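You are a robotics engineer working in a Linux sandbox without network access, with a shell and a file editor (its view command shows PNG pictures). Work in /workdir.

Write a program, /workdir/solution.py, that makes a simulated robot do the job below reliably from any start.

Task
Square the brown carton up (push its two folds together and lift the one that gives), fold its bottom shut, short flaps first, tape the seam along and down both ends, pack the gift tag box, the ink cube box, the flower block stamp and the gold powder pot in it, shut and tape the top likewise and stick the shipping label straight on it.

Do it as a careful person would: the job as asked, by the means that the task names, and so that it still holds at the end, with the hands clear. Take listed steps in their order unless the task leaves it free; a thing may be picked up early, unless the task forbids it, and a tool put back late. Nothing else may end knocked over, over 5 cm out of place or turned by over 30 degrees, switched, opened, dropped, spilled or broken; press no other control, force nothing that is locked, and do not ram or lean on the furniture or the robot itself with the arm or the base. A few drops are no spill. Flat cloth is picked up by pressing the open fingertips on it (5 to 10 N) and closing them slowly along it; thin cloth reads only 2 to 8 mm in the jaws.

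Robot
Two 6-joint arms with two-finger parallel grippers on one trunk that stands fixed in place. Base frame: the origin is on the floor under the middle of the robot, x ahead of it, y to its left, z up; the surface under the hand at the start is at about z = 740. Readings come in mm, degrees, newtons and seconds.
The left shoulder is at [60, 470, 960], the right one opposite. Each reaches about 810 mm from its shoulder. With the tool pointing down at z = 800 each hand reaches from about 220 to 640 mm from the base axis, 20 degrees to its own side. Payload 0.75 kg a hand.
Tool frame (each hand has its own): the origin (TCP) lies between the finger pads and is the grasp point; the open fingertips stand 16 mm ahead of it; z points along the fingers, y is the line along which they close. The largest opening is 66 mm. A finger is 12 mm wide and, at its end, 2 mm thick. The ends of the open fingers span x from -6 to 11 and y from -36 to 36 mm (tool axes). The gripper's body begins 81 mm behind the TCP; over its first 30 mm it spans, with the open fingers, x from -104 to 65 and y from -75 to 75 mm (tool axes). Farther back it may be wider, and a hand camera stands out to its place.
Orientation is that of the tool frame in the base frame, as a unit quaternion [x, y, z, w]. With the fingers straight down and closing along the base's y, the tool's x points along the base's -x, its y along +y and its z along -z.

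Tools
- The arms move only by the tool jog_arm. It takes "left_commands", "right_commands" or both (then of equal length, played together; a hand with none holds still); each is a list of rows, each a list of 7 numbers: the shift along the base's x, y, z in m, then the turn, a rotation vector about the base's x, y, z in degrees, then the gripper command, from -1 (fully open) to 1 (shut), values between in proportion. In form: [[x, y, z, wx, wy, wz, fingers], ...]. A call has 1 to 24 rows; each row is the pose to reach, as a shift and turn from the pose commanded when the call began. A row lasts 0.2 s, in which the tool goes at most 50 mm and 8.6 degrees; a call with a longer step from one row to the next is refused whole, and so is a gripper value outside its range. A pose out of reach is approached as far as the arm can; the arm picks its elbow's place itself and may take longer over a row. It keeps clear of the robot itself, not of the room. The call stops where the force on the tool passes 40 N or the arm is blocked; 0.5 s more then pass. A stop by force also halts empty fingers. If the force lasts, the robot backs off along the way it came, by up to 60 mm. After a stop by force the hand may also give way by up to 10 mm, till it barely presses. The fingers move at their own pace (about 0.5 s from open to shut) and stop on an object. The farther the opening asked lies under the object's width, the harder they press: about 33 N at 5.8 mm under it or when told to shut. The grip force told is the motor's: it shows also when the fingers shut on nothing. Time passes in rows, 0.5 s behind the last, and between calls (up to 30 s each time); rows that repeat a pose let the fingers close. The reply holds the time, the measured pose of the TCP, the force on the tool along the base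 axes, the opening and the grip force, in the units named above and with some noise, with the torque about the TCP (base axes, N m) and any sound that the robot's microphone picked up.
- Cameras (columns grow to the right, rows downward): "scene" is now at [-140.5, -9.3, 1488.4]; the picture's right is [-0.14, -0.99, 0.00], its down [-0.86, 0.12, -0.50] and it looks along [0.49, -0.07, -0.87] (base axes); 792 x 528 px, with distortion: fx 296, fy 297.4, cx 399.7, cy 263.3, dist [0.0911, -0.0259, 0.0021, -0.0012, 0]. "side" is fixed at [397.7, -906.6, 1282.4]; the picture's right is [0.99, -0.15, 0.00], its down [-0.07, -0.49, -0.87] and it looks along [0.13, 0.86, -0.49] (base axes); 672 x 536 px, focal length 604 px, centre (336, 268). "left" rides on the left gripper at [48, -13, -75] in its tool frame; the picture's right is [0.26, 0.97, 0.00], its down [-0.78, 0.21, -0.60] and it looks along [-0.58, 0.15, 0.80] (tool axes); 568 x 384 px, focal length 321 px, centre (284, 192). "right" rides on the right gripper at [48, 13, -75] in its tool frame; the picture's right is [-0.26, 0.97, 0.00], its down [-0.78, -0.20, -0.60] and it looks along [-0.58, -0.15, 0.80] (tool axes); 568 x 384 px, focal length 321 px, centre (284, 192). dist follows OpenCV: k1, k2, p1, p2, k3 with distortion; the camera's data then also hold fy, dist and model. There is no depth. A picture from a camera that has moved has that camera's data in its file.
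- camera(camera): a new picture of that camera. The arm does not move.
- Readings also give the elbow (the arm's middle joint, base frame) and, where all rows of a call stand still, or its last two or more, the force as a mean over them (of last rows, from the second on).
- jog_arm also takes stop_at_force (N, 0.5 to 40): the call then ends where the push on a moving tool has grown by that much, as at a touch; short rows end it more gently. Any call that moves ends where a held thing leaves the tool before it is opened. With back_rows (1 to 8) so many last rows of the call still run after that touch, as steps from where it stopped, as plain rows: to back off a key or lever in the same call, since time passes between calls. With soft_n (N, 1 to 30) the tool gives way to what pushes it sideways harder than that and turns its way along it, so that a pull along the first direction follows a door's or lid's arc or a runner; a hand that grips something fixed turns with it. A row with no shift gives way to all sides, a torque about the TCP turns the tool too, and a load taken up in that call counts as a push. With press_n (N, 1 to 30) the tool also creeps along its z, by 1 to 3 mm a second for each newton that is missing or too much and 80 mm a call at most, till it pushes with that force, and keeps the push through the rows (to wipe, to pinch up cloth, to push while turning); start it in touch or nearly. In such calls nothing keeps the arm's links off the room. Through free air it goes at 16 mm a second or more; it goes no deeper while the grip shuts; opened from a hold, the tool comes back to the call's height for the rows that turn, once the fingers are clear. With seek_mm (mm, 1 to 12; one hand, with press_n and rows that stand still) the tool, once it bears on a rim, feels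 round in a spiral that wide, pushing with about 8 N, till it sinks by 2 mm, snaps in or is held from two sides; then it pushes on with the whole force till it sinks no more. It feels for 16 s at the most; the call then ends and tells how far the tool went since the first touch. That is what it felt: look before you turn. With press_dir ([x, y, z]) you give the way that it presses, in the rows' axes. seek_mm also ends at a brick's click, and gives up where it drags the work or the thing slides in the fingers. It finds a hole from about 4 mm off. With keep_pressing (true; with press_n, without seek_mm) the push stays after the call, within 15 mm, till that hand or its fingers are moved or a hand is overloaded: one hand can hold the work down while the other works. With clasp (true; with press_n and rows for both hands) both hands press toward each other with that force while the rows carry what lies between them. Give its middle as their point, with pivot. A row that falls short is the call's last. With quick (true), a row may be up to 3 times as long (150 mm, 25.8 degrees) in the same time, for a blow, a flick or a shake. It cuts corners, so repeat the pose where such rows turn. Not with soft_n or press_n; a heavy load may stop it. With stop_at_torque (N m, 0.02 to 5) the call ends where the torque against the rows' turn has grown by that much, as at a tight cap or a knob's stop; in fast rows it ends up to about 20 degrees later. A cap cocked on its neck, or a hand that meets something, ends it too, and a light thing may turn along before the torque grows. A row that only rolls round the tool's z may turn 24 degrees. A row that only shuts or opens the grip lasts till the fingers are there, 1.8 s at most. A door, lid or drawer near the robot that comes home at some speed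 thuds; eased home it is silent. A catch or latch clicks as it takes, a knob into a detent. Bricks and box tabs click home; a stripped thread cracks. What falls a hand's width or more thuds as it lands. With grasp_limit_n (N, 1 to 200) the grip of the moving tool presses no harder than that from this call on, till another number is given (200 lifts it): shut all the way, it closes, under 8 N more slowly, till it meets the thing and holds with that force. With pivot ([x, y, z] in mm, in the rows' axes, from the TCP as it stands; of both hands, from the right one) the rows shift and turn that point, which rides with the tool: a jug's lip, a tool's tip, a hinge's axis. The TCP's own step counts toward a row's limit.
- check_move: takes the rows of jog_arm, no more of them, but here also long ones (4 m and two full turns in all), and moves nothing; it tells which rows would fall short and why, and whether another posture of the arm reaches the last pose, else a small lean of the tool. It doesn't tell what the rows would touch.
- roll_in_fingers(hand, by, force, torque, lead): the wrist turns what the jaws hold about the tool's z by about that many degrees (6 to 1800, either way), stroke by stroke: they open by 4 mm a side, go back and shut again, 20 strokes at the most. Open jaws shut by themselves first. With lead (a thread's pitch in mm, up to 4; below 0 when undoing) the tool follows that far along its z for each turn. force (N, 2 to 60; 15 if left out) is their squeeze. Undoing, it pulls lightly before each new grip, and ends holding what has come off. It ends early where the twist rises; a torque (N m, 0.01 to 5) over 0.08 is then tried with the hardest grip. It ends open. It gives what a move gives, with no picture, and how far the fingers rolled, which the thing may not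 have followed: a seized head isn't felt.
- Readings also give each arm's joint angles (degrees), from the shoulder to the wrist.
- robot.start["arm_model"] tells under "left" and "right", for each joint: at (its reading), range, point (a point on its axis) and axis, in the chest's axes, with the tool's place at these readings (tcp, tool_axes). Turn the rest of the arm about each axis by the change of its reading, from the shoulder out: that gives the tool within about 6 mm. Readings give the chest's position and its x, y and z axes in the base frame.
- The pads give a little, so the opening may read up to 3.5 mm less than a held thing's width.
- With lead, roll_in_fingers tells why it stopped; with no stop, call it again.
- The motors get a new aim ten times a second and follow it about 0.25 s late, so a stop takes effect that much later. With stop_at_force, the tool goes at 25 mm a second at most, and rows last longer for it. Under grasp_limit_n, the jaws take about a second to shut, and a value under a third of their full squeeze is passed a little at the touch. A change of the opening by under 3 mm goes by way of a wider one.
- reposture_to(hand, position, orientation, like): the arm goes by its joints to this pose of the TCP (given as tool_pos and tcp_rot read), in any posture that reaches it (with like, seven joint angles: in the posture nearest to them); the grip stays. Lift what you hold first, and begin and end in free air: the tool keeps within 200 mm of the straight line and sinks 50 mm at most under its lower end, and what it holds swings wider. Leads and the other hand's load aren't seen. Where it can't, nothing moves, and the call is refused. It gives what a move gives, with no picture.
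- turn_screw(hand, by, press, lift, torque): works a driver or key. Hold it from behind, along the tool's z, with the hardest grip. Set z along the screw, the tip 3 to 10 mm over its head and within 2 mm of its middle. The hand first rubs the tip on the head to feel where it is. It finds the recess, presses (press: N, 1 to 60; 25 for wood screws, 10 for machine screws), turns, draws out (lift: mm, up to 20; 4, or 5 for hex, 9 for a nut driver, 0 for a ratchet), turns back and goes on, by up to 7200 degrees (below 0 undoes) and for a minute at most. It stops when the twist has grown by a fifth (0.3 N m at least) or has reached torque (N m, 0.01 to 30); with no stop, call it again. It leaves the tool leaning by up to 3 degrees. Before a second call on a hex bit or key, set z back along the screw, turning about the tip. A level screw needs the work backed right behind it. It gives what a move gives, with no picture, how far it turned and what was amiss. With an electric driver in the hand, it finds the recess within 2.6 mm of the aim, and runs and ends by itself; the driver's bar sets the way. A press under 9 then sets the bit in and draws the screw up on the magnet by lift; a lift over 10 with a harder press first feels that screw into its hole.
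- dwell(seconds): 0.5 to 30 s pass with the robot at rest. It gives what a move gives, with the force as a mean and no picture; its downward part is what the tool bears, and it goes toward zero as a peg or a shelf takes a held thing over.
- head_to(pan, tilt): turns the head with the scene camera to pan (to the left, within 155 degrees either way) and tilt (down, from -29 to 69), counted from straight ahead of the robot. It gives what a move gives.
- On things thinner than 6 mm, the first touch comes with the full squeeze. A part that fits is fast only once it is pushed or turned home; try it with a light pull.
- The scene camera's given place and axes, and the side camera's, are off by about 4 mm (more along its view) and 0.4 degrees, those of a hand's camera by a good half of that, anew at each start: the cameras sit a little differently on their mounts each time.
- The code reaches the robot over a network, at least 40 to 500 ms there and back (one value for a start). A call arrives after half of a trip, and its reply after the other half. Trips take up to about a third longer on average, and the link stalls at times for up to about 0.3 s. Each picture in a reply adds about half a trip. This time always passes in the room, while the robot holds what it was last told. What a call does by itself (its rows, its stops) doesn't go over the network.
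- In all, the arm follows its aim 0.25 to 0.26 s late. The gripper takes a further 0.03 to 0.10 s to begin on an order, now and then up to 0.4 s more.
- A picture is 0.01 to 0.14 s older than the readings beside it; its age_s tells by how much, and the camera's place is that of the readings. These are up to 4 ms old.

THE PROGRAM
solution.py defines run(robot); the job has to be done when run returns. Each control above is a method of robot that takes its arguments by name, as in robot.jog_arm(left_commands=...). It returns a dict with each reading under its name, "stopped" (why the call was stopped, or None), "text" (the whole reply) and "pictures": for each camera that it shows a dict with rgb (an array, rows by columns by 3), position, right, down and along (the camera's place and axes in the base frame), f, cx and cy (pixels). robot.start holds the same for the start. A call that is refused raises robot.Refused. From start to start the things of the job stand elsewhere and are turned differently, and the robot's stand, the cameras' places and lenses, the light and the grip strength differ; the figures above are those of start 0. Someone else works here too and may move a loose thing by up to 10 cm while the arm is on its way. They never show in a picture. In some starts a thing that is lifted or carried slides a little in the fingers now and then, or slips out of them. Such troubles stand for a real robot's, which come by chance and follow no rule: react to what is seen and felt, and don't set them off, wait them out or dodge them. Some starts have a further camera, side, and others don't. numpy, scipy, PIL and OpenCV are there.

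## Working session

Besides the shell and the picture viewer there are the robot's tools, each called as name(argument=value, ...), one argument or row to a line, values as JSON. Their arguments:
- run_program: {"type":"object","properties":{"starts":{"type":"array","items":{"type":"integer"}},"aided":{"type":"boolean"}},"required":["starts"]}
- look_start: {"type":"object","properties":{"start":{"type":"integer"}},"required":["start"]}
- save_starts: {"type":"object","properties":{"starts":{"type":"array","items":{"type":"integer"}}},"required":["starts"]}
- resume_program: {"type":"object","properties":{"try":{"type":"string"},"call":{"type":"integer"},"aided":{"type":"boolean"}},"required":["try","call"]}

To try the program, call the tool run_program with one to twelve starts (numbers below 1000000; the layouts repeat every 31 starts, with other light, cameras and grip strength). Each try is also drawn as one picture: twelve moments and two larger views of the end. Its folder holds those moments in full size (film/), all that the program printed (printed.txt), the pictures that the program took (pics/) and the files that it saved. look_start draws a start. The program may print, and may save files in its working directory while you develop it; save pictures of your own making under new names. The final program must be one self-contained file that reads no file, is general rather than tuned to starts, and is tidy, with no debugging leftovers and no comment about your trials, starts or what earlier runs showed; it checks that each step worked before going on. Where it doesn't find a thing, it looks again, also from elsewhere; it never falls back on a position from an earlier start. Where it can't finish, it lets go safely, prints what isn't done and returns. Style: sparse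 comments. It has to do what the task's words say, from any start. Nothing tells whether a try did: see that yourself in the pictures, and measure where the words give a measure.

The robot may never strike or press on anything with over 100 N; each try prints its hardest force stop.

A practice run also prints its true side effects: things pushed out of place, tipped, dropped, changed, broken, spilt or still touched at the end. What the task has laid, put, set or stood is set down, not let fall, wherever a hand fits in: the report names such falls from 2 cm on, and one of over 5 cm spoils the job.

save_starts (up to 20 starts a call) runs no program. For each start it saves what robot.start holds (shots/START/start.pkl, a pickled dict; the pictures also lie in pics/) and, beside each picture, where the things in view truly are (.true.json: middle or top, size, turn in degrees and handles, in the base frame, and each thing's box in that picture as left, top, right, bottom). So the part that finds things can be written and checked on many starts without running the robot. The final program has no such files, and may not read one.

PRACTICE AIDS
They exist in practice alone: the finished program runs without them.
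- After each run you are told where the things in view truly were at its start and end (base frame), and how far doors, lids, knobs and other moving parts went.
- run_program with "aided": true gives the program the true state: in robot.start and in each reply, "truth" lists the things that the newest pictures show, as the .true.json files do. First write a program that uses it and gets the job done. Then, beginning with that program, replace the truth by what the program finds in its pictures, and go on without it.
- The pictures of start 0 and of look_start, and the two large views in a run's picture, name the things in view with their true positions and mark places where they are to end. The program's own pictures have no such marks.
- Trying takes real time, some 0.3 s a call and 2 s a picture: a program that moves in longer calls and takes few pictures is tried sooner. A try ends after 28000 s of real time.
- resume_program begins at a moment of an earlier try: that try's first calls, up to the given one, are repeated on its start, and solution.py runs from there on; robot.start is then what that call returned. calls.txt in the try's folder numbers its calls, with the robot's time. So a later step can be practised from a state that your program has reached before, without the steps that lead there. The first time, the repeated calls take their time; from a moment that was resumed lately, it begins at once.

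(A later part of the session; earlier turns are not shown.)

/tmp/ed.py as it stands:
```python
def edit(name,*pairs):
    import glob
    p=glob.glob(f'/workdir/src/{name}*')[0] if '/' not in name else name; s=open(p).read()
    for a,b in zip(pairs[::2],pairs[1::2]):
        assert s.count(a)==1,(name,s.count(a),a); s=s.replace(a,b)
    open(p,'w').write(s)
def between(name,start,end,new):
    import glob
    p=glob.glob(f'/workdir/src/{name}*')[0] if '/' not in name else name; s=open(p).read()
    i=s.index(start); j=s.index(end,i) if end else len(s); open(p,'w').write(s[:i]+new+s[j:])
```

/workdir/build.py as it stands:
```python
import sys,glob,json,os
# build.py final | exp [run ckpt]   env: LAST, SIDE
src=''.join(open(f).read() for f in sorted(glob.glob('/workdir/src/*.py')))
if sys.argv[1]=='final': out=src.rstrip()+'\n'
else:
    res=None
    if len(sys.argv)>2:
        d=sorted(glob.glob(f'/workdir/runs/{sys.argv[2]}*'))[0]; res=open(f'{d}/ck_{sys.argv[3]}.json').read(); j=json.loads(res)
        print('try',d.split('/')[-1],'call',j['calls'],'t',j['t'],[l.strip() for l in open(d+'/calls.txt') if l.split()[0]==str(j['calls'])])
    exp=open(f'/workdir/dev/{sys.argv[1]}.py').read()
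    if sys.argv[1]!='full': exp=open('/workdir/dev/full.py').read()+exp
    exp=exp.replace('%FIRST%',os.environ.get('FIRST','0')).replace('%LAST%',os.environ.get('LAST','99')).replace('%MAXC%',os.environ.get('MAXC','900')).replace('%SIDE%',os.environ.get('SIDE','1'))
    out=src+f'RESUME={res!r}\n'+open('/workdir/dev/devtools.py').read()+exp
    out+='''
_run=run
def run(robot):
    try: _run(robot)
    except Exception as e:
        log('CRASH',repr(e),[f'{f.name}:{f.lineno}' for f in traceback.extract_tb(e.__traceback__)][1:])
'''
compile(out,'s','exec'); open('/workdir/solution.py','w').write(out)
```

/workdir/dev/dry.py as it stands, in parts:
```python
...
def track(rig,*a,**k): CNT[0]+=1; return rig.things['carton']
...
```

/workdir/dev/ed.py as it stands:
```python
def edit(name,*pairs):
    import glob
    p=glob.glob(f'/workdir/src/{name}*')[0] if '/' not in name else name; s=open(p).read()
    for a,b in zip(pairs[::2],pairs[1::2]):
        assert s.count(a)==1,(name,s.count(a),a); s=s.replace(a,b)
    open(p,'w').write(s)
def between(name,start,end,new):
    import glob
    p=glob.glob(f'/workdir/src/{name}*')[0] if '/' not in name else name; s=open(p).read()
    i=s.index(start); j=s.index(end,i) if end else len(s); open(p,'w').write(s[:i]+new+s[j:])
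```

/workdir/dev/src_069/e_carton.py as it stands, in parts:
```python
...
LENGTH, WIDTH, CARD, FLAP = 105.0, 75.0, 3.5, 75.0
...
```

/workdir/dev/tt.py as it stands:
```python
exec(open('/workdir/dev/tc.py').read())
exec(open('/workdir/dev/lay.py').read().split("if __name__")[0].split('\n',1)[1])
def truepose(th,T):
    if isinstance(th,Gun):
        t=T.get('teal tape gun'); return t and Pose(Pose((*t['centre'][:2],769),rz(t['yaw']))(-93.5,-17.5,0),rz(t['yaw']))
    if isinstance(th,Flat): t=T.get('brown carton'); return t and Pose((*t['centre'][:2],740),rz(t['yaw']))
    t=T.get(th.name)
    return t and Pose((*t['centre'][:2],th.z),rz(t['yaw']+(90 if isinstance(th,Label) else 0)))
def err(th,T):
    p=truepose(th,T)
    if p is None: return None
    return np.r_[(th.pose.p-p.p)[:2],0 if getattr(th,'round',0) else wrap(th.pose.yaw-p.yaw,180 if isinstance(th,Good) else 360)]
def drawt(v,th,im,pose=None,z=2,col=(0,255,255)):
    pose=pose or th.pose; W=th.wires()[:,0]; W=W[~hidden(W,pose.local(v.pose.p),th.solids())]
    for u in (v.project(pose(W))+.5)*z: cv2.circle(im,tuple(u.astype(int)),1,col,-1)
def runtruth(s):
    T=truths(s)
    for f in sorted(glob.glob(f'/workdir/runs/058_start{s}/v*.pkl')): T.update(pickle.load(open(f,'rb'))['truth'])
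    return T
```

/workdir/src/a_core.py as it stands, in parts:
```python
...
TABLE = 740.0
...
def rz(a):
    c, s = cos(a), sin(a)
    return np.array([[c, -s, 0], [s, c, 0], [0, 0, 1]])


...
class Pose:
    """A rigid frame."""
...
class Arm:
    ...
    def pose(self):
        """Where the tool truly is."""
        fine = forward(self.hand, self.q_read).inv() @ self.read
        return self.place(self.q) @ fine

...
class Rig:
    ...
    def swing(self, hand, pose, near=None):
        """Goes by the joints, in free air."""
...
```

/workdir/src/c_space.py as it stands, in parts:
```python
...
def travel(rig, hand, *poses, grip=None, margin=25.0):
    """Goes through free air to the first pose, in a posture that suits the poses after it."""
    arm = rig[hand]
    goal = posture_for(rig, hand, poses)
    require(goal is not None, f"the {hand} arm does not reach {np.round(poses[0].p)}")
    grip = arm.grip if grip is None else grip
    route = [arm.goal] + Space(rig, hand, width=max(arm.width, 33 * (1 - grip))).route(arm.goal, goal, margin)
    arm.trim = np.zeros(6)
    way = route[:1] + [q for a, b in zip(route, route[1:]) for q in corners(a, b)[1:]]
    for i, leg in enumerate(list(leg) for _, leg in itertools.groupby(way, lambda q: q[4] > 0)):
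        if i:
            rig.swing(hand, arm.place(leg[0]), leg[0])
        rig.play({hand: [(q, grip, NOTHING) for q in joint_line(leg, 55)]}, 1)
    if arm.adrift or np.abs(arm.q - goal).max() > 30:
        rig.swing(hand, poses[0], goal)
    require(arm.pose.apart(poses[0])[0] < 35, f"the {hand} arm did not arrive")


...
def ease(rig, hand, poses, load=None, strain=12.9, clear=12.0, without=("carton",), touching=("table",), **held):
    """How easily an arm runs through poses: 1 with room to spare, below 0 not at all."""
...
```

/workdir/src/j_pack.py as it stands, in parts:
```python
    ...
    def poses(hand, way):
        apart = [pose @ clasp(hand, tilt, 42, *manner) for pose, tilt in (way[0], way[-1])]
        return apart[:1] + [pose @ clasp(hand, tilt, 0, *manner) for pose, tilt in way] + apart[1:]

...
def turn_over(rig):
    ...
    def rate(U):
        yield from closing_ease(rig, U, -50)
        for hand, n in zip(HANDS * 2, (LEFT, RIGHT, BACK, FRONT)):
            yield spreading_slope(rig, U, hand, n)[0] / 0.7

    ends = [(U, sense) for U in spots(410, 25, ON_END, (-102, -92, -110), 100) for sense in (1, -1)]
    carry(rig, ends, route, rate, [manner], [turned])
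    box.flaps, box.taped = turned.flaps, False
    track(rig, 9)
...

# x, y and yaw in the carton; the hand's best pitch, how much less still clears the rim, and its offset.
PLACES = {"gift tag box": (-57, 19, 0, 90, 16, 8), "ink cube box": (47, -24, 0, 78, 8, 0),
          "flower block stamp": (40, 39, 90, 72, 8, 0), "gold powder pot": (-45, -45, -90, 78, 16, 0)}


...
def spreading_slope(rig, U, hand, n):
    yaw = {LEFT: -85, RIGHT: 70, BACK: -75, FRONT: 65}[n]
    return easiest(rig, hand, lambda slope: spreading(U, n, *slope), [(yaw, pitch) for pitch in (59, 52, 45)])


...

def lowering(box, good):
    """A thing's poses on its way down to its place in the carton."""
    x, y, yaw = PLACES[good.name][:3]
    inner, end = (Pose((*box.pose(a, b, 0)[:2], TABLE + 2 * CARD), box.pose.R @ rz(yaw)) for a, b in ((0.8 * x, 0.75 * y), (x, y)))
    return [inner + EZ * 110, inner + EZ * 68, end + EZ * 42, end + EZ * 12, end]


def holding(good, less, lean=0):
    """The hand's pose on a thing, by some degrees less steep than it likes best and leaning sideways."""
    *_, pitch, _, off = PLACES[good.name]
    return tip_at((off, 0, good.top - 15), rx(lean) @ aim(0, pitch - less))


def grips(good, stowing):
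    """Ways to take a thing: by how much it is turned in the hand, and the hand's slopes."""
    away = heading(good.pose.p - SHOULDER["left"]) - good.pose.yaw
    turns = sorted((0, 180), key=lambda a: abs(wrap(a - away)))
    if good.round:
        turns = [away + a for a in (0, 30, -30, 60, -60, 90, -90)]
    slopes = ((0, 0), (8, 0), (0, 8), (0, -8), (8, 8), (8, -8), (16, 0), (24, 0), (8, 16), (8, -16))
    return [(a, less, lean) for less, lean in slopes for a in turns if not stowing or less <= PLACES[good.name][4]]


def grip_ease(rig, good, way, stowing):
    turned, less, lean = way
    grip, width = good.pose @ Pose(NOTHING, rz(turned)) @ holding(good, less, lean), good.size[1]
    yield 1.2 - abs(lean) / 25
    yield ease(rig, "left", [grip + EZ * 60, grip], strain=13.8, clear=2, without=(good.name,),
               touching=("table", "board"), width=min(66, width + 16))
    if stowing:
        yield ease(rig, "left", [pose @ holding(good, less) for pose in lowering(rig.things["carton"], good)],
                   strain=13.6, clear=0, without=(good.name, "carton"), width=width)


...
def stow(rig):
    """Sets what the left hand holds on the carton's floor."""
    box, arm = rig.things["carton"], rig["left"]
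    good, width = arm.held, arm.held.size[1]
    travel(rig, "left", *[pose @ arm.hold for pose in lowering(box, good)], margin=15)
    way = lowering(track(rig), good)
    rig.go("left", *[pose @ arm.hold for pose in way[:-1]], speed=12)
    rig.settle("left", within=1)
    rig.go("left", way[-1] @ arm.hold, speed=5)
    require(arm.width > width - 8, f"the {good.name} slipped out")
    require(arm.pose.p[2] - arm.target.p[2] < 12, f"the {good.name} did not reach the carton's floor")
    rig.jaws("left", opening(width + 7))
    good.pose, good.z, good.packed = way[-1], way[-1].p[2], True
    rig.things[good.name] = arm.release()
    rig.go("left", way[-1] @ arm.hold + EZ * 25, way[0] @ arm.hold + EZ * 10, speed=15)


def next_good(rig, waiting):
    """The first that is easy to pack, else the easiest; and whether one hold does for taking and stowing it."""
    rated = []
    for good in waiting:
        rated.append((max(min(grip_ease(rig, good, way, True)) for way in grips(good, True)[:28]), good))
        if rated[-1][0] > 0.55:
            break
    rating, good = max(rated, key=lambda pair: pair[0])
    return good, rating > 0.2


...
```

```bash
cd /workdir/dev; cat > /tmp/e.py <<'EOF'
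from ed import *
edit('j_',
'''            yield spreading_slope(rig, U, hand, n)[0] / 0.7

''','''            yield spreading_slope(rig, U, hand, n)[0] / 0.7
        for name in PLACES:
            yield max(stowing_ease(rig, U, rig.things[name], less) for less in PLACES[name][4]) / 0.7

''',
'''# x, y and yaw in the carton; the hand's best pitch, how much less still clears the rim, and its offset.
PLACES = {"gift tag box": (-57, 19, 0, 90, 16, 8), "ink cube box": (47, -24, 0, 78, 8, 0),
          "flower block stamp": (40, 39, 90, 72, 8, 0), "gold powder pot": (-45, -45, -90, 78, 16, 0)}
''','''# x, y and yaw in the carton; the hand's best pitch, by how much less it still clears the rim, and its offset.
PLACES = {"gift tag box": (-57, 19, 0, 90, (0, 8, 16), 8), "ink cube box": (47, -24, 0, 78, (0, 8, -8), 0),
          "flower block stamp": (40, 39, 90, 72, (0, 8, -8), 0), "gold powder pot": (-45, -45, -90, 78, (0, 8, 16, -8, -16), 0)}
''',
'''def lowering(box, good):''','''def lowering(U, good):''',
'''    inner, end = (Pose((*box.pose(a, b, 0)[:2], TABLE + 2 * CARD), box.pose.R @ rz(yaw)) for a, b in ((0.8 * x, 0.75 * y), (x, y)))
''','''    inner, end = (Pose((*U(a, b, 0)[:2], TABLE + 2 * CARD), U.R @ rz(yaw)) for a, b in ((0.8 * x, 0.75 * y), (x, y)))
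''',
'''    slopes = ((0, 0), (8, 0), (0, 8), (0, -8), (8, 8), (8, -8), (16, 0), (24, 0), (8, 16), (8, -16))
    return [(a, less, lean) for less, lean in slopes for a in turns if not stowing or less <= PLACES[good.name][4]]
''','''    slopes = ((0, 0), (8, 0), (-8, 0), (0, 8), (0, -8), (8, 8), (8, -8), (16, 0), (-16, 0), (24, 0), (8, 16), (8, -16))
    return [(a, less, lean) for less, lean in slopes for a in turns if not stowing or less in PLACES[good.name][4]]


def stowing_ease(rig, U, good, less):
    return ease(rig, "left", [pose @ holding(good, less) for pose in lowering(U, good)], strain=13.6, clear=0,
                without=(good.name, "carton"), width=good.size[1])
''',
'''        yield ease(rig, "left", [pose @ holding(good, less) for pose in lowering(rig.things["carton"], good)],
                   strain=13.6, clear=0, without=(good.name, "carton"), width=width)
''','''        yield stowing_ease(rig, rig.things["carton"].pose, good, less)
''',
'''for pose in lowering(box, good)], margin=15)
    way = lowering(track(rig), good)''','''for pose in lowering(box.pose, good)], margin=15)
    way = lowering(track(rig).pose, good)''',
'''grips(good, True)[:28])''','''grips(good, True)[:35])''')
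edit('c_','''    if arm.adrift or np.abs(arm.q - goal).max() > 30:
        rig.swing(hand, poses[0], goal)
''','''    if arm.adrift or np.abs(arm.q - goal).max() > 30:
        with contextlib.suppress(rig.robot.Refused):
            rig.swing(hand, poses[0], goal)
''')
EOF
python3 /tmp/e.py 2>&1 || (cp /tmp/e.py ./e_tmp.py; python3 e_tmp.py; rm e_tmp.py); cd ..; (python3 dev/dry.py $(seq 0 15) > /tmp/d1.txt 2>&1 &  python3 dev/dry.py $(seq 16 30) > /tmp/d2.txt 2>&1; wait); cat /tmp/d1.txt /tmp/d2.txt | cut -c1-190
```

```text
0 mat [500. -36.] F [510.  61.] -95 [365, 2826] 8s
1 mat [496. -28.] F [486.  75.] -84 [386, 3011] 11s
    to square the carton #7 [0.6, 0.8, 1.0, 0.5, 0.5, 1.0, 1.0, 1.0]
    lift_fold:1664 r:tape gun -4
    lift_fold:1668 r:tape gun -1
    lift_fold:1674 l:room -0
2 mat [556. -32.] F [491.  62.] -102 [371, 2852] 12s
3 mat [408.  16.] F [453.  85.] -179 [407, 3242] 15s
    ease_creases:1646 r:tape gun -2
4 mat [456. -28.] F [511.2  86.3] -104 [390, 3023] 10s
5 mat [400.  64.] F [414. 180.] -122 [394, 3122] 20s
    ease_creases:1646 r:tape gun -0
6 mat [452. 112.] F [440. 225.] -90 [391, 3093] 14s
7 mat [508. -32.] F [506.2  83.3] -109 [400, 3073] 10s
    to grip the flower block stamp #14 [0.6, 1.0, 1.0]
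8 mat [444. 116.] F [437. 188.] -83 [390, 3085] 14s
    to square the carton #25 [1.0, 1.0, 1.0, 0.7, 0.6, 1.0, 1.0, 1.0]
    to grip the ink cube box #14 [0.6, 0.4, 1.0]
9 mat [444.  12.] F [403.6 114.9] -75 [389, 3062] 13s
10 mat [400.   8.] F [373.1  81.1] -85 [391, 3086] 14s
11 mat [452.  20.] F [452. 138.] -91 [391, 3051] 10s
12 mat [396.  16.] F [353. 133.] -103 [388, 3050] 15s
    to take the label #16 [0.2]
    peel_label:2435 r:room -7
13 mat [448.  12.] F [451. 120.] -88 [387, 3056] 11s
    ease_creases:1646 r:tape gun -2
fake gun
14 mat [500. 116.] F [461. 254.] -74 [396, 3143] 13s
15 mat [500.  24.] F [468. 118.] -86 [377, 2933] 10s
16 mat [500.  12.] F [503. 143.] -108 [390, 3072] 11s
17 mat [396.  60.] F [351. 160.] -79 [392, 3070] 21s
18 mat [512. -40.] F [476.  60.] -84 [386, 3007] 10s
    to square the carton #8 [0.7, 0.8, 1.0, 0.5, 0.9, 1.0, 1.0, 1.0]
    lift_fold:1674 l:room -0
19 mat [460. 116.] F [506.1 222.9] -101 [397, 3175] 15s
    to square the carton #25 [1.0, 1.0, 1.0, 0.7, 0.6, 1.0, 1.0, 1.0]
20 mat [496.  68.] F [496. 186.] -115 [393, 3108] 18s
21 mat [448. 112.] F [400. 215.] -108 [390, 3088] 16s
22 mat [448.  12.] F [440. 125.] -90 [391, 3044] 23s
    to move the carton #28 [1.0, 1.0, 1.0, 0.9, 1.0, 1.0, 1.0, 1.0, 1.0, 1.0, 1.0, 1.0, 1.0, 1.0, 1.0, 1.0, 1.0, 1.0, 1.0]
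23 mat [396.  68.] F [427. 197.] -90 [391, 3075] 14s
    to take the label #17 [0.2]
    peel_label:2429 r:room -2
    peel_label:2431 r:room -2
24 mat [496. -32.] F [476.  99.] -102 [387, 2998] 10s
25 mat [448.  64.] F [386. 119.] -25 [403, 3204] 26s
26 mat [400. -24.] F [312.5  56.9] -16 [403, 3183] 9s
27 mat [512. 120.] F [447. 225.] -81 [389, 3058] 11s
    to square the carton #25 [0.5, 1.0, 1.0, 0.7, 0.5, 1.0, 1.0, 1.0]
28 mat [452.  64.] F [443. 176.] -101 [396, 3113] 18s
29 mat [500. -36.] F [487.  61.] -85 [366, 2843] 7s
30 mat [440. 116.] F [550. 157.] 178 [404, 3217] 14s
```

```bash
cd /workdir; MAXC=800 SIDE=0 python3 build.py full
```

```text
(no output)
```

run_program(
  starts=[64,66,74,116,89,32,34,36,40,42,46,47],
  aided=true,
)

```text
start 64: the program ran to its end; ended at 1209 s after 501 calls; force stops 0; side effects: none; picture: runs/071_start64/film.png
truly, at the start (base frame, mm): brown carton middle [491.0, 62.0, 742.0], turned -102.0 degrees; gift tag box middle [548.0, 412.0, 763.0], turned -167.0 degrees; brown carton inside top [452.0, 70.0, 818.0], turned -102.0 degrees; ink cube box middle [531.0, 480.0, 761.0], turned -167.0 degrees; flower block stamp middle [565.0, 340.0, 761.0], turned -167.0 degrees; gold powder pot middle [582.0, 270.0, 768.0], turned -167.0 degrees; shipping label middle [565.0, -439.0, 815.0], turned -99.0 degrees; brown carton back bottom flap middle [379.0, -68.0, 751.0], turned to 0.0 degrees (shut 90.0, open 0.0); brown carton right bottom flap middle [377.0, -99.0, 744.0], turned to -0.0 degrees (shut 90.0, open 0.0); brown carton back wall middle [461.0, -85.0, 751.0], turned to 178.0 degrees (shut 90.0, open 0.0); brown carton right wall middle [455.0, -115.0, 744.0], turned to 2.0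 degrees (shut 90.0, open 0.0); brown carton front bottom flap middle [409.0, 79.0, 742.0], turned to 0.0 degrees (shut 90.0, open 0.0); brown carton left bottom flap middle [419.0, 107.0, 748.0], turned to 0.0 degrees (shut 90.0, open 0.0); brown carton left wall middle [497.0, 91.0, 748.0], turned to 2.0 degrees (shut 90.0, open 0.0); brown carton back top flap middle [543.0, -102.0, 751.0], turned to 0.0 degrees (shut 90.0, open 0.0); brown carton right top flap middle [533.0, -131.0, 744.0], turned to -0.0 degrees (shut 90.0, open 0.0)
truly, at the end (base frame, mm): brown carton middle [520.0, 30.0, 787.0], turned -71.0 degrees; gift tag box middle [448.0, 65.0, 762.0], turned 109.0 degrees; brown carton inside top [448.0, 5.0, 748.0], turned -71.0 degrees; ink cube box middle [444.0, -48.0, 760.0], turned 110.0 degrees; flower block stamp middle [500.0, -16.0, 761.0], turned -160.0 degrees; gold powder pot middle [392.0, 34.0, 768.0], turned 53.0 degrees; shipping label middle [418.0, -5.0, 835.0], turned 20.0 degrees; label feeder middle [591.0, -443.0, 777.0], turned -99.0 degrees; order board middle [557.0, 375.0, 744.0], turned -167.0 degrees
truly, parts that move: brown carton back bottom flap turns from 90 (shut) to 0 (open) degrees: 0 at the start, -2.8 to 90.3 on the way, 90 at the end; brown carton right bottom flap turns from 90 (shut) to 0 (open) degrees: -0 at the start, -1.5 to 121 on the way, 89.7 at the end; brown carton back wall turns from 90 (shut) to 0 (open) degrees: 178 at the start, 45 to 178 on the way, 90.5 at the end; brown carton right wall turns from 90 (shut) to 0 (open) degrees: 2 at the start, 2 to 135 on the way, 89.5 at the end; brown carton front bottom flap turns from 90 (shut) to 0 (open) degrees: 0 at the start, -0.1 to 90.3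 on the way, 90 at the end; brown carton left bottom flap turns from 90 (shut) to 0 (open) degrees: 0 at the start, 0 to 120.4 on the way, 89.7 at the end; brown carton left wall turns from 90 (shut) to 0 (open) degrees: 2 at the start, 2 to 135 on the way, 89.5 at the end; brown carton back top flap turns from 90 (shut) to 0 (open) degrees: 0 at the start, -99.3 to 90.3 on the way, 90.3 at the end

start 66: the program ran to its end; ended at 1162 s after 508 calls; force stops 0; side effects: none; picture: runs/071_start66/film.png
truly, at the start (base frame, mm): gift tag box middle [409.0, 336.0, 763.0], turned 4.0 degrees; brown carton inside top [467.0, 88.0, 818.0], turned -104.0 degrees; ink cube box middle [414.0, 266.0, 761.0], turned 4.0 degrees; flower block stamp middle [403.0, 410.0, 761.0], turned 4.0 degrees; gold powder pot middle [398.0, 482.0, 768.0], turned 4.0 degrees; shipping label middle [464.0, -445.0, 815.0], turned -90.0 degrees; brown carton back bottom flap middle [388.0, -47.0, 751.0], turned to 0.0 degrees (shut 90.0, open 0.0); brown carton right bottom flap middle [385.0, -77.0, 744.0], turned to -0.0 degrees (shut 90.0, open 0.0); brown carton front bottom flap middle [424.0, 98.0, 742.0], turned to 0.0 degrees (shut 90.0, open 0.0); order board middle [406.0, 374.0, 744.0], turned 4.0 degrees; brown carton back wall middle [469.0, -67.0, 751.0], turned to 178.0 degrees (shut 90.0, open 0.0); brown carton left bottom flap middle [434.0, 127.0, 748.0], turned to 0.0 degrees (shut 90.0, open 0.0); brown carton left wall middle [512.0, 108.0, 748.0], turned to 2.0 degrees (shut 90.0, open 0.0); brown carton back top flap middle [551.0, -87.0, 751.0], turned to 0.0 degrees (shut 90.0, open 0.0); brown carton right top flap middle [540.0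, -115.0, 744.0], turned to -0.0 degrees (shut 90.0, open 0.0); brown carton front top flap middle [586.0, 59.0, 742.0], turned to 0.0 degrees (shut 90.0, open 0.0)
truly, at the end (base frame, mm): brown carton middle [505.0, 32.0, 787.0], turned -70.0 degrees; gift tag box middle [431.0, 65.0, 762.0], turned -70.0 degrees; brown carton inside top [433.0, 6.0, 748.0], turned -70.0 degrees; ink cube box middle [427.0, -46.0, 760.0], turned 111.0 degrees; flower block stamp middle [488.0, -18.0, 761.0], turned 17.0 degrees; gold powder pot middle [373.0, 33.0, 768.0], turned -155.0 degrees; shipping label middle [408.0, -7.0, 835.0], turned 18.0 degrees; label feeder middle [490.0, -445.0, 777.0], turned -90.0 degrees; order board middle [406.0, 374.0, 744.0], turned 4.0 degrees; teal tape gun middle [461.0, -280.0, 769.0], turned 5.0 degrees; teal napkin middle [672.0, 504.0, 764.0], its own corners [[595.0, 573.0, 744.0], [587.0, 450.0, 769.0], [749.0, 447.0, 753.0], [760.0, 573.0, 773.0]], 31% lying open
truly, parts that move: brown carton back bottom flap turns from 90 (shut) to 0 (open) degrees: 0 at the start, -4.5 to 90.4 on the way, 90 at the end; brown carton right bottom flap turns from 90 (shut) to 0 (open) degrees: -0 at the start, -0.1 to 120.3 on the way, 89.7 at the end; brown carton front bottom flap turns from 90 (shut) to 0 (open) degrees: 0 at the start, -1.5 to 90.3 on the way, 90 at the end; brown carton back wall turns from 90 (shut) to 0 (open) degrees: 178 at the start, 45 to 178 on the way, 90.4 at the end; brown carton left bottom flap turns from 90 (shut) to 0 (open) degrees: 0 at the start, -0.3 to 119.8 on the way, 89.7 at the end; brown carton left wall turns from 90 (shut) to 0 (open) degrees: 2 at the start, 2 to 92 on the way, 89.6 at the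 end; brown carton back top flap turns from 90 (shut) to 0 (open) degrees: 0 at the start, -99.1 to 90.3 on the way, 90.2 at the end; brown carton right top flap turns from 90 (shut) to 0 (open) degrees: -0 at the start, -104.8 to 118.3 on the way, 89.9 at the end

start 74: the program ran to its end; ended at 1222 s after 529 calls; force stops 0; side effects: none; picture: runs/071_start74/film.png
truly, at the start (base frame, mm): brown carton middle [353.0, 133.0, 742.0], turned -103.0 degrees; gift tag box middle [504.0, 379.0, 763.0], turned -106.0 degrees; brown carton inside top [314.0, 142.0, 818.0], turned -103.0 degrees; ink cube box middle [437.0, 398.0, 761.0], turned -106.0 degrees; flower block stamp middle [575.0, 358.0, 761.0], turned -106.0 degrees; gold powder pot middle [644.0, 339.0, 768.0], turned -106.0 degrees; shipping label middle [361.0, -404.0, 815.0], turned -87.0 degrees; brown carton back wall middle [318.0, -13.0, 751.0], turned to 178.0 degrees (shut 90.0, open 0.0); brown carton back top flap middle [399.0, -32.0, 751.0], turned to 0.0 degrees (shut 90.0, open 0.0); brown carton right wall middle [311.0, -42.0, 744.0], turned to 2.0 degrees (shut 90.0, open 0.0); brown carton right top flap middle [389.0, -61.0, 744.0], turned to -0.0 degrees (shut 90.0, open 0.0); brown carton back bottom flap middle [236.0, 7.0, 751.0], turned to 0.0 degrees (shut 90.0, open 0.0); brown carton right bottom flap middle [233.0, -23.0, 744.0], turned to -0.0 degrees (shut 90.0, open 0.0); brown carton front top flap middle [434.0, 113.0, 742.0], turned to 0.0 degrees (shut 90.0, open 0.0); brown carton left wall middle [360.0, 162.0, 748.0], turned to 2.0 degrees (shut 90.0, open 0.0); brown carton left top flap middle [437.0, 144.0, 748.0], turned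 to 0.0 degrees (shut 90.0, open 0.0)
truly, at the end (base frame, mm): brown carton middle [433.0, 55.0, 787.0], turned -94.0 degrees; ink cube box middle [334.0, 22.0, 760.0], turned 87.0 degrees; flower block stamp middle [389.0, 18.0, 761.0], turned 178.0 degrees; gold powder pot middle [315.0, 108.0, 768.0], turned 79.0 degrees; shipping label middle [318.0, 73.0, 835.0], turned -1.0 degrees; label feeder middle [388.0, -401.0, 777.0], turned -87.0 degrees; order board middle [541.0, 370.0, 744.0], turned -106.0 degrees; purple napkin middle [620.0, -535.0, 766.0], its own corners [[522.0, -467.0, 747.0], [578.0, -554.0, 793.0], [692.0, -592.0, 769.0], [675.0, -467.0, 754.0]], 29% lying open; teal napkin middle [622.0, 554.0, 764.0], its own corners [[545.0, 623.0, 744.0], [537.0, 500.0, 769.0], [699.0, 497.0, 753.0], [710.0, 623.0, 773.0]], 31% lying open; teal tape gun middle [424.0, -218.0, 769.0], turned 0.0 degrees
truly, parts that move: brown carton back wall turns from 90 (shut) to 0 (open) degrees: 178 at the start, 45 to 178 on the way, 90.4 at the end; brown carton back top flap turns from 90 (shut) to 0 (open) degrees: 0 at the start, -98.8 to 90.3 on the way, 90.2 at the end; brown carton right wall turns from 90 (shut) to 0 (open) degrees: 2 at the start, 2 to 135 on the way, 89.6 at the end; brown carton right top flap turns from 90 (shut) to 0 (open) degrees: -0 at the start, -105.4 to 121 on the way, 90 at the end; brown carton back bottom flap turns from 90 (shut) to 0 (open) degrees: 0 at the start, -2.2 to 90.3 on the way, 90 at the end; brown carton right bottom flap turns from 90 (shut) to 0 (open) degrees: -0 at the start, -0.7 to 121 on the way, 89.7 at the end; brown carton front top flap turns from 90 (shut) to 0 (open) degrees: 0 at the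 start, -91.6 to 90.3 on the way, 90.3 at the end; brown carton left wall turns from 90 (shut) to 0 (open) degrees: 2 at the start, 2 to 91.8 on the way, 89.6 at the end

start 116: the program ran to its end; ended at 1263 s after 537 calls; force stops 3, the hardest at 48 N; side effects: none; picture: runs/071_start116/film.png
truly, at the start (base frame, mm): brown carton middle [427.0, 197.0, 742.0], turned -90.0 degrees; gift tag box middle [411.0, 442.0, 763.0], turned -101.0 degrees; brown carton inside top [388.0, 197.0, 818.0], turned -90.0 degrees; ink cube box middle [342.0, 454.0, 761.0], turned -101.0 degrees; flower block stamp middle [484.0, 428.0, 761.0], turned -101.0 degrees; gold powder pot middle [555.0, 415.0, 768.0], turned -101.0 degrees; shipping label middle [363.0, -341.0, 815.0], turned -83.0 degrees; brown carton back bottom flap middle [343.0, 47.0, 751.0], turned to 0.0 degrees (shut 90.0, open 0.0); brown carton right bottom flap middle [347.0, 17.0, 744.0], turned to -0.0 degrees (shut 90.0, open 0.0); brown carton back wall middle [427.0, 47.0, 751.0], turned to 178.0 degrees (shut 90.0, open 0.0); brown carton back top flap middle [511.0, 47.0, 751.0], turned to 0.0 degrees (shut 90.0, open 0.0); brown carton right top flap middle [507.0, 17.0, 744.0], turned to -0.0 degrees (shut 90.0, open 0.0); order board middle [449.0, 435.0, 744.0], turned -101.0 degrees; brown carton front bottom flap middle [344.0, 197.0, 742.0], turned to 0.1 degrees (shut 90.0, open 0.0); teal tape gun middle [416.0, -173.0, 769.0], turned 4.0 degrees; brown carton left bottom flap middle [348.0, 227.0, 748.0], turned to 0.0 degrees (shut 90.0, open 0.0)
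truly, at the end (base frame, mm): brown carton middle [480.0, 44.0, 787.0], turned -79.0 degrees; shipping label middle [363.0, -341.0, 815.0], turned -83.0 degrees; label feeder middle [389.0, -338.0, 777.0], turned -83.0 degrees; teal tape gun middle [432.0, -167.0, 769.0], turned 5.0 degrees; brown carton right wall middle [425.0, -76.0, 787.0], turned to 89.4 degrees (shut 90.0, open 0.0); brown carton right top flap middle [417.0, -38.0, 829.0], turned to 89.9 degrees (shut 90.0, open 0.0); brown carton back wall middle [330.0, 14.0, 787.0], turned to 90.6 degrees (shut 90.0, open 0.0); order board middle [449.0, 435.0, 744.0], turned -101.0 degrees; brown carton back top flap middle [367.0, 21.0, 833.0], turned to 90.1 degrees (shut 90.0, open 0.0); purple napkin middle [620.0, -485.0, 766.0], its own corners [[522.0, -417.0, 747.0], [578.0, -504.0, 793.0], [692.0, -542.0, 769.0], [675.0, -417.0, 754.0]], 29% lying open; brown carton front top flap middle [443.0, 37.0, 833.0], turned to 90.3 degrees (shut 90.0, open 0.0); teal napkin middle [622.0, 604.0, 764.0], its own corners [[545.0, 673.0, 744.0], [537.0, 550.0, 769.0], [699.0, 547.0, 753.0], [710.0, 673.0, 773.0]], 31% lying open; brown carton left top flap middle [392.0, 97.0, 829.0], turned to 89.9 degrees (shut 90.0, open 0.0)
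truly, parts that move: brown carton back bottom flap turns from 90 (shut) to 0 (open) degrees: 0 at the start, -2.3 to 90.3 on the way, 90 at the end; brown carton right bottom flap turns from 90 (shut) to 0 (open) degrees: -0 at the start, -0.7 to 120.7 on the way, 89.7 at the end; brown carton back wall turns from 90 (shut) to 0 (open) degrees: 178 at the start, 45 to 178 on the way, 90.6 at the end; brown carton back top flap turns from 90 (shut) to 0 (open) degrees: 0 at the start, -100.2 to 90.3 on the way, 90.1 at the end; brown carton right top flap turns from 90 (shut) to 0 (open) degrees: -0 at the start, -104.9 to 121.5 on the way, 89.9 at the end; brown carton front bottom flap turns from 90 (shut) to 0 (open) degrees: 0.1 at the start, -0.4 to 90.3 on the way, 90 at the end; brown carton left bottom flap turns from 90 (shut) to 0 (open) degrees: 0 at the start, -0.4 to 121.9 on the way, 89.7 at the end; brown carton left wall turns from 90 (shut) to 0 (open) degrees: 2 at the start, 2 to 92 on the way, 89.4 at the end

start 89: the program ran to its end; ended at 1319 s after 582 calls; force stops 0; side effects: none; picture: runs/071_start89/film.png
truly, at the start (base frame, mm): brown carton middle [448.0, 225.0, 742.0], turned -81.0 degrees; gift tag box middle [568.0, 454.0, 763.0], turned 93.0 degrees; brown carton inside top [408.0, 219.0, 818.0], turned -81.0 degrees; ink cube box middle [638.0, 457.0, 761.0], turned 93.0 degrees; flower block stamp middle [494.0, 450.0, 761.0], turned 93.0 degrees; gold powder pot middle [422.0, 447.0, 768.0], turned 93.0 degrees; shipping label middle [454.0, -289.0, 815.0], turned -106.0 degrees; brown carton back bottom flap middle [388.0, 64.0, 751.0], turned to 0.0 degrees (shut 90.0, open 0.0); brown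 carton right bottom flap middle [396.0, 35.0, 744.0], turned to -0.0 degrees (shut 90.0, open 0.0); brown carton back wall middle [471.0, 77.0, 751.0], turned to 178.0 degrees (shut 90.0, open 0.0); brown carton right wall middle [475.0, 47.0, 744.0], turned to 2.0 degrees (shut 90.0, open 0.0); brown carton left bottom flap middle [364.0, 242.0, 748.0], turned to 0.0 degrees (shut 90.0, open 0.0); brown carton left wall middle [443.0, 254.0, 748.0], turned to 2.0 degrees (shut 90.0, open 0.0); order board middle [530.0, 452.0, 744.0], turned 93.0 degrees; brown carton front bottom flap middle [365.0, 212.0, 742.0], turned to 0.0 degrees (shut 90.0, open 0.0); teal tape gun middle [475.0, -126.0, 769.0], turned 6.0 degrees
truly, at the end (base frame, mm): brown carton middle [466.0, 65.0, 787.0], turned -79.0 degrees; gift tag box middle [395.0, 112.0, 762.0], turned 100.0 degrees; ink cube box middle [380.0, -4.0, 760.0], turned 101.0 degrees; gold powder pot middle [340.0, 86.0, 768.0], turned -78.0 degrees; shipping label middle [359.0, 42.0, 835.0], turned 10.0 degrees; order board middle [530.0, 452.0, 744.0], turned 93.0 degrees; label feeder middle [479.0, -296.0, 777.0], turned -106.0 degrees
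truly, parts that move: brown carton back bottom flap turns from 90 (shut) to 0 (open) degrees: 0 at the start, -1.8 to 90.4 on the way, 90 at the end; brown carton right bottom flap turns from 90 (shut) to 0 (open) degrees: -0 at the start, -0.1 to 116.4 on the way, 89.7 at the end; brown carton back wall turns from 90 (shut) to 0 (open) degrees: 178 at the start, 45 to 178 on the way, 90.4 at the end; brown carton right wall turns from 90 (shut) to 0 (open) degrees: 2 at the start, 2 to 135 on the way, 89.6 at the end; brown carton left bottom flap turns from 90 (shut) to 0 (open) degrees: 0 at the start, 0 to 117.2 on the way, 89.7 at the end; brown carton left wall turns from 90 (shut) to 0 (open) degrees: 2 at the start, 2 to 135 on the way, 89.6 at the end; brown carton front bottom flap turns from 90 (shut) to 0 (open) degrees: 0 at the start, -2.1 to 90.3 on the way, 90 at the end; brown carton left top flap turns from 90 (shut) to 0 (open) degrees: 0 at the start, -104.1 to 115.4 on the way, 89.9 at the end

start 32: the program ran to its end; ended at 1188 s after 506 calls; force stops 1, the hardest at 40 N; side effects: none; picture: runs/071_start32/film.png
truly, at the start (base frame, mm): brown carton middle [485.0, 75.0, 742.0], turned -84.0 degrees; gift tag box middle [414.0, 386.0, 763.0], turned 177.0 degrees; brown carton inside top [446.0, 71.0, 818.0], turned -84.0 degrees; ink cube box middle [417.0, 456.0, 761.0], turned 177.0 degrees; flower block stamp middle [410.0, 312.0, 761.0], turned 177.0 degrees; gold powder pot middle [407.0, 240.0, 768.0], turned 177.0 degrees; shipping label middle [450.0, -440.0, 815.0], turned -112.0 degrees; order board middle [412.0, 348.0, 744.0], turned 177.0 degrees; brown carton back bottom flap middle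 [417.0, -82.0, 751.0], turned to 0.0 degrees (shut 90.0, open 0.0); brown carton right bottom flap middle [424.0, -112.0, 744.0], turned to -0.0 degrees (shut 90.0, open 0.0); brown carton front bottom flap middle [402.0, 67.0, 742.0], turned to 0.0 degrees (shut 90.0, open 0.0); brown carton left bottom flap middle [403.0, 97.0, 748.0], turned to 0.0 degrees (shut 90.0, open 0.0); brown carton back wall middle [500.0, -74.0, 751.0], turned to 178.0 degrees (shut 90.0, open 0.0); brown carton left wall middle [483.0, 105.0, 748.0], turned to 2.0 degrees (shut 90.0, open 0.0); teal napkin middle [722.0, 504.0, 764.0], its own corners [[645.0, 573.0, 744.0], [637.0, 451.0, 769.0], [798.0, 448.0, 753.0], [810.0, 573.0, 773.0]], 31% lying open; brown carton left top flap middle [562.0, 113.0, 748.0], turned to 0.0 degrees (shut 90.0, open 0.0)
truly, at the end (base frame, mm): brown carton middle [500.0, 35.0, 787.0], turned -70.0 degrees; gift tag box middle [426.0, 66.0, 762.0], turned 111.0 degrees; ink cube box middle [425.0, -46.0, 760.0], turned 111.0 degrees; gold powder pot middle [366.0, 35.0, 768.0], turned 55.0 degrees; shipping label middle [399.0, 4.0, 835.0], turned 19.0 degrees; label feeder middle [474.0, -449.0, 777.0], turned -112.0 degrees; order board middle [412.0, 348.0, 744.0], turned 177.0 degrees; teal tape gun middle [493.0, -273.0, 769.0], turned -9.0 degrees
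truly, parts that move: brown carton back bottom flap turns from 90 (shut) to 0 (open) degrees: 0 at the start, -2.6 to 90.3 on the way, 90 at the end; brown carton right bottom flap turns from 90 (shut) to 0 (open) degrees: -0 at the start, -0.7 to 119.2 on the way, 89.7 at the end; brown carton front bottom flap turns from 90 (shut) to 0 (open) degrees: 0 at the start, -2.5 to 90.3 on the way, 90 at the end; brown carton left bottom flap turns from 90 (shut) to 0 (open) degrees: 0 at the start, -0.6 to 117.9 on the way, 89.7 at the end; brown carton back wall turns from 90 (shut) to 0 (open) degrees: 178 at the start, 45 to 178 on the way, 90.6 at the end; brown carton left wall turns from 90 (shut) to 0 (open) degrees: 2 at the start, 2 to 92 on the way, 89.4 at the end; brown carton left top flap turns from 90 (shut) to 0 (open) degrees: 0 at the start, -104.4 to 112.9 on the way, 89.9 at the end; brown carton front top flap turns from 90 (shut) to 0 (open) degrees: 0 at the start, -94.4 to 90.3 on the way, 90.2 at the end

start 34: the program ran to its end; ended at 1317 s after 514 calls; force stops 0; side effects: none; picture: runs/071_start34/film.png
truly, at the start (base frame, mm): gift tag box middle [372.0, 370.0, 763.0], turned -16.0 degrees; brown carton inside top [452.0, 124.0, 818.0], turned -179.0 degrees; ink cube box middle [353.0, 303.0, 761.0], turned -16.0 degrees; flower block stamp middle [391.0, 442.0, 761.0], turned -16.0 degrees; gold powder pot middle [411.0, 511.0, 768.0], turned -16.0 degrees; shipping label middle [362.0, -410.0, 815.0], turned -69.0 degrees; label feeder middle [387.0, -401.0, 777.0], turned -69.0 degrees; order board middle [382.0, 407.0, 744.0], turned -16.0 degrees; purple napkin middle [620.0, -535.0, 766.0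], its own corners [[522.0, -467.0, 747.0], [578.0, -554.0, 793.0], [692.0, -592.0, 769.0], [675.0, -467.0, 754.0]], 29% lying open; brown carton back bottom flap middle [301.0, 165.0, 751.0], turned to 0.0 degrees (shut 90.0, open 0.0); brown carton front bottom flap middle [451.0, 168.0, 742.0], turned to 0.0 degrees (shut 90.0, open 0.0); brown carton left bottom flap middle [482.0, 165.0, 748.0], turned to 0.0 degrees (shut 90.0, open 0.0); brown carton back wall middle [303.0, 81.0, 751.0], turned to 178.0 degrees (shut 90.0, open 0.0); teal tape gun middle [419.0, -223.0, 769.0], turned 5.0 degrees; teal napkin middle [622.0, 554.0, 764.0], its own corners [[545.0, 623.0, 744.0], [537.0, 500.0, 769.0], [699.0, 497.0, 753.0], [710.0, 623.0, 773.0]], 31% lying open; brown carton left wall middle [483.0, 85.0, 748.0], turned to 2.0 degrees (shut 90.0, open 0.0)
truly, at the end (base frame, mm): brown carton middle [458.0, 25.0, 787.0], turned -81.0 degrees; gift tag box middle [390.0, 70.0, 762.0], turned -80.0 degrees; brown carton inside top [382.0, 12.0, 748.0], turned -81.0 degrees; ink cube box middle [369.0, -40.0, 760.0], turned -81.0 degrees; flower block stamp middle [429.0, -19.0, 761.0], turned 10.0 degrees; gold powder pot middle [330.0, 50.0, 768.0], turned 167.0 degrees; shipping label middle [354.0, 2.0, 835.0], turned 9.0 degrees; label feeder middle [387.0, -401.0, 777.0], turned -69.0 degrees; order board middle [380.0, 416.0, 744.0], turned -15.0 degrees; purple napkin middle [620.0, -535.0, 766.0], its own corners [[522.0, -467.0, 747.0], [578.0, -554.0, 793.0], [692.0, -592.0, 769.0], [675.0, -467.0, 754.0]], 29% lying open; teal napkin middle [622.0, 554.0, 764.0], its own corners [[545.0, 623.0, 744.0], [537.0, 500.0, 769.0], [699.0, 497.0, 753.0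], [710.0, 623.0, 773.0]], 31% lying open; teal tape gun middle [436.0, -229.0, 769.0], turned 4.0 degrees
truly, parts that move: brown carton back bottom flap turns from 90 (shut) to 0 (open) degrees: 0 at the start, -2.4 to 90.3 on the way, 90 at the end; brown carton front bottom flap turns from 90 (shut) to 0 (open) degrees: 0 at the start, -2.2 to 90.4 on the way, 90 at the end; brown carton left bottom flap turns from 90 (shut) to 0 (open) degrees: 0 at the start, 0 to 121.9 on the way, 89.7 at the end; brown carton back wall turns from 90 (shut) to 0 (open) degrees: 178 at the start, 45 to 178 on the way, 90.5 at the end; brown carton left wall turns from 90 (shut) to 0 (open) degrees: 2 at the start, 2 to 92 on the way, 89.5 at the end; brown carton right top flap turns from 90 (shut) to 0 (open) degrees: -0 at the start, -106.3 to 112.6 on the way, 89.9 at the end; brown carton back top flap turns from 90 (shut) to 0 (open) degrees: 0 at the start, -100.8 to 90.3 on the way, 90.2 at the end; brown carton front top flap turns from 90 (shut) to 0 (open) degrees: 0 at the start, -92.2 to 90.3 on the way, 90.2 at the end

start 36: the program ran to its end; ended at 1209 s after 526 calls; force stops 0; side effects: none; picture: runs/071_start36/film.png
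truly, at the start (base frame, mm): gift tag box middle [367.0, 461.0, 763.0], turned 15.0 degrees; brown carton inside top [381.0, 201.0, 818.0], turned -122.0 degrees; ink cube box middle [385.0, 393.0, 761.0], turned 15.0 degrees; flower block stamp middle [348.0, 532.0, 761.0], turned 15.0 degrees; gold powder pot middle [329.0, 602.0, 768.0], turned 15.0 degrees; shipping label middle [374.0, -347.0, 815.0], turned -95.0 degrees; brown carton back wall middle [334.0, 53.0, 751.0], turned to 178.0 degrees (shut 90.0, open 0.0); brown carton right wall middle [318.0, 28.0, 744.0], turned to 2.0 degrees (shut 90.0, open 0.0); brown carton right bottom flap middle [251.0, 71.0, 744.0], turned to -0.0 degrees (shut 90.0, open 0.0); brown carton back bottom flap middle [263.0, 98.0, 751.0], turned to 0.0 degrees (shut 90.0, open 0.0); brown carton right top flap middle [386.0, -15.0, 744.0], turned to -0.0 degrees (shut 90.0, open 0.0); brown carton back top flap middle [405.0, 9.0, 751.0], turned to 0.0 degrees (shut 90.0, open 0.0); brown carton left bottom flap middle [363.0, 248.0, 748.0], turned to 0.0 degrees (shut 90.0, open 0.0); order board middle [357.0, 498.0, 744.0], turned 15.0 degrees; brown carton front bottom flap middle [344.0, 225.0, 742.0], turned to 0.0 degrees (shut 90.0, open 0.0); brown carton left wall middle [431.0, 206.0, 748.0], turned to 2.0 degrees (shut 90.0, open 0.0)
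truly, at the end (base frame, mm): brown carton middle [501.0, 54.0, 787.0], turned -71.0 degrees; flower block stamp middle [471.0, 1.0, 761.0], turned 20.0 degrees; gold powder pot middle [373.0, 56.0, 768.0], turned -180.0 degrees; shipping label middle [402.0, 23.0, 835.0], turned 19.0 degrees; order board middle [356.0, 497.0, 744.0], turned 15.0 degrees; label feeder middle [400.0, -349.0, 777.0], turned -95.0 degrees; purple napkin middle [620.0, -485.0, 766.0], its own corners [[522.0, -417.0, 747.0], [578.0, -504.0, 793.0], [692.0, -542.0, 769.0], [675.0, -417.0, 754.0]], 29% lying open; teal napkin middle [622.0, 604.0, 764.0], its own corners [[545.0, 673.0, 744.0], [537.0, 550.0, 769.0], [699.0, 547.0, 753.0], [710.0, 673.0, 773.0]], 31% lying open
truly, parts that move: brown carton back wall turns from 90 (shut) to 0 (open) degrees: 178 at the start, 45 to 178 on the way, 90.5 at the end; brown carton right wall turns from 90 (shut) to 0 (open) degrees: 2 at the start, 2 to 135 on the way, 89.5 at the end; brown carton right bottom flap turns from 90 (shut) to 0 (open) degrees: -0 at the start, -0.4 to 120.8 on the way, 89.7 at the end; brown carton back bottom flap turns from 90 (shut) to 0 (open) degrees: 0 at the start, -1.9 to 90.3 on the way, 90 at the end; brown carton right top flap turns from 90 (shut) to 0 (open) degrees: -0 at the start, -104.8 to 121 on the way, 89.9 at the end; brown carton back top flap turns from 90 (shut) to 0 (open) degrees: 0 at the start, -99.5 to 90.3 on the way, 90.2 at the end; brown carton left bottom flap turns from 90 (shut) to 0 (open) degrees: 0 at the start, -0.4 to 121.4 on the way, 89.7 at the end; brown carton front bottom flap turns from 90 (shut) to 0 (open) degrees: 0 at the start, -0.1 to 90.4 on the way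, 90 at the end

start 40: the program ran to its end; ended at 1171 s after 503 calls; force stops 0; side effects: none; picture: runs/071_start40/film.png
truly, at the start (base frame, mm): brown carton middle [407.0, 120.0, 742.0], turned -74.0 degrees; gift tag box middle [561.0, 343.0, 763.0], turned -79.0 degrees; brown carton inside top [369.0, 109.0, 818.0], turned -74.0 degrees; ink cube box middle [493.0, 329.0, 761.0], turned -79.0 degrees; flower block stamp middle [634.0, 357.0, 761.0], turned -79.0 degrees; gold powder pot middle [705.0, 371.0, 768.0], turned -79.0 degrees; shipping label middle [447.0, -406.0, 815.0], turned -84.0 degrees; brown carton back bottom flap middle [367.0, -47.0, 751.0], turned to 0.0 degrees (shut 90.0, open 0.0); brown carton right bottom flap middle [379.0, -75.0, 744.0], turned to -0.0 degrees (shut 90.0, open 0.0); brown carton front bottom flap middle [327.0, 97.0, 742.0], turned to 0.0 degrees (shut 90.0, open 0.0); brown carton left bottom flap middle [322.0, 127.0, 748.0], turned to 0.0 degrees (shut 90.0, open 0.0); brown carton back wall middle [448.0, -25.0, 751.0], turned to 178.0 degrees (shut 90.0, open 0.0); brown carton left wall middle [399.0, 149.0, 748.0], turned to 2.0 degrees (shut 90.0, open 0.0); brown carton back top flap middle [529.0, -2.0, 751.0], turned to 0.0 degrees (shut 90.0, open 0.0); brown carton right top flap middle [533.0, -32.0, 744.0], turned to -0.0 degrees (shut 90.0, open 0.0); brown carton front top flap middle [488.0, 142.0, 742.0], turned to 0.0 degrees (shut 90.0, open 0.0)
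truly, at the end (base frame, mm): gift tag box middle [432.0, 68.0, 762.0], turned -69.0 degrees; brown carton inside top [431.0, 11.0, 748.0], turned -70.0 degrees; ink cube box middle [428.0, -47.0, 760.0], turned -70.0 degrees; flower block stamp middle [484.0, -12.0, 761.0], turned 21.0 degrees; gold powder pot middle [373.0, 39.0, 768.0], turned 160.0 degrees; shipping label middle [402.0, 9.0, 835.0], turned 21.0 degrees; label feeder middle [472.0, -403.0, 777.0], turned -84.0 degrees; teal tape gun middle [474.0, -226.0, 769.0], turned -2.0 degrees; purple napkin middle [671.0, -535.0, 766.0], its own corners [[572.0, -467.0, 747.0], [629.0, -554.0, 793.0], [742.0, -591.0, 769.0], [725.0, -467.0, 754.0]], 29% lying open
truly, parts that move: brown carton back bottom flap turns from 90 (shut) to 0 (open) degrees: 0 at the start, -1.8 to 90.3 on the way, 90 at the end; brown carton right bottom flap turns from 90 (shut) to 0 (open) degrees: -0 at the start, -0.6 to 120.4 on the way, 89.7 at the end; brown carton front bottom flap turns from 90 (shut) to 0 (open) degrees: 0 at the start, -1.9 to 90.3 on the way, 90 at the end; brown carton left bottom flap turns from 90 (shut) to 0 (open) degrees: 0 at the start, 0 to 120.2 on the way, 89.7 at the end; brown carton back wall turns from 90 (shut) to 0 (open) degrees: 178 at the start, 45 to 178 on the way, 90.5 at the end; brown carton left wall turns from 90 (shut) to 0 (open) degrees: 2 at the start, 2 to 135 on the way, 89.5 at the end; brown carton back top flap turns from 90 (shut) to 0 (open) degrees: 0 at the start, -99.2 to 90.3 on the way, 90.2 at the end; brown carton right top flap turns from 90 (shut) to 0 (open) degrees: -0 at the start, -103.6 to 120.8 on the way, 89.9 at the end

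start 42: the program ran to its end; ended at 1175 s after 529 calls; force stops 0; side effects: none; picture: runs/071_start42/film.png
truly, at the start (base frame, mm): brown carton middle [452.0, 138.0, 742.0], turned -91.0 degrees; gift tag box middle [537.0, 376.0, 763.0], turned -96.0 degrees; brown carton inside top [413.0, 139.0, 818.0], turned -91.0 degrees; ink cube box middle [467.0, 384.0, 761.0], turned -96.0 degrees; flower block stamp middle [610.0, 368.0, 761.0], turned -96.0 degrees; gold powder pot middle [682.0, 361.0, 768.0], turned -96.0 degrees; shipping label middle [455.0, -386.0, 815.0], turned -98.0 degrees; brown carton back bottom flap middle [365.0, -10.0, 751.0], turned to 0.0 degrees (shut 90.0, open 0.0); brown carton right bottom flap middle [369.0, -40.0, 744.0], turned to -0.0 degrees (shut 90.0, open 0.0); order board middle [574.0, 372.0, 744.0], turned -96.0 degrees; brown carton back wall middle [449.0, -12.0, 751.0], turned to 178.0 degrees (shut 90.0, open 0.0); brown carton right wall middle [449.0, -42.0, 744.0], turned to 2.0 degrees (shut 90.0, open 0.0); brown carton front bottom flap middle [369.0, 140.0, 742.0], turned to 0.0 degrees (shut 90.0, open 0.0); brown carton left bottom flap middle [373.0, 170.0, 748.0], turned to 0.0 degrees (shut 90.0, open 0.0); teal napkin middle [672.0, 554.0, 764.0], its own corners [[595.0, 623.0, 744.0], [587.0, 500.0, 769.0], [749.0, 497.0, 753.0], [760.0, 623.0, 773.0]], 31% lying open; brown carton left wall middle [453.0, 168.0, 748.0], turned to 2.0 degrees (shut 90.0, open 0.0)
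truly, at the end (base frame, mm): brown carton middle [498.0, 34.0, 787.0], turned -70.0 degrees; gift tag box middle [425.0, 64.0, 762.0], turned -70.0 degrees; brown carton inside top [426.0, 8.0, 748.0], turned -70.0 degrees; ink cube box middle [423.0, -46.0, 760.0], turned -70.0 degrees; flower block stamp middle [478.0, -16.0, 761.0], turned 19.0 degrees; gold powder pot middle [365.0, 38.0, 768.0], turned 142.0 degrees; shipping label middle [396.0, 5.0, 835.0], turned 19.0 degrees; label feeder middle [481.0, -389.0, 777.0], turned -98.0 degrees; order board middle [574.0, 372.0, 744.0], turned -96.0 degrees
truly, parts that move: brown carton back bottom flap turns from 90 (shut) to 0 (open) degrees: 0 at the start, -2 to 90.4 on the way, 90 at the end; brown carton right bottom flap turns from 90 (shut) to 0 (open) degrees: -0 at the start, -0.3 to 121 on the way, 89.7 at the end; brown carton back wall turns from 90 (shut) to 0 (open) degrees: 178 at the start, 45 to 178 on the way, 90.5 at the end; brown carton right wall turns from 90 (shut) to 0 (open) degrees: 2 at the start, 2 to 135 on the way, 89.5 at the end; brown carton front bottom flap turns from 90 (shut) to 0 (open) degrees: 0 at the start, -0.1 to 90.3 on the way, 90 at the end; brown carton left bottom flap turns from 90 (shut) to 0 (open) degrees: 0 at the start, -0.5 to 121.3 on the way, 89.7 at the end; brown carton left wall turns from 90 (shut) to 0 (open) degrees: 2 at the start, 2 to 135 on the way, 89.5 at the end; brown carton left top flap turns from 90 (shut) to 0 (open) degrees: 0 at the start, -104.9 to 118.3 on the way, 90 at the end

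start 46: the program ran to its end; ended at 1112 s after 503 calls; force stops 0; side effects: none; picture: runs/071_start46/film.png
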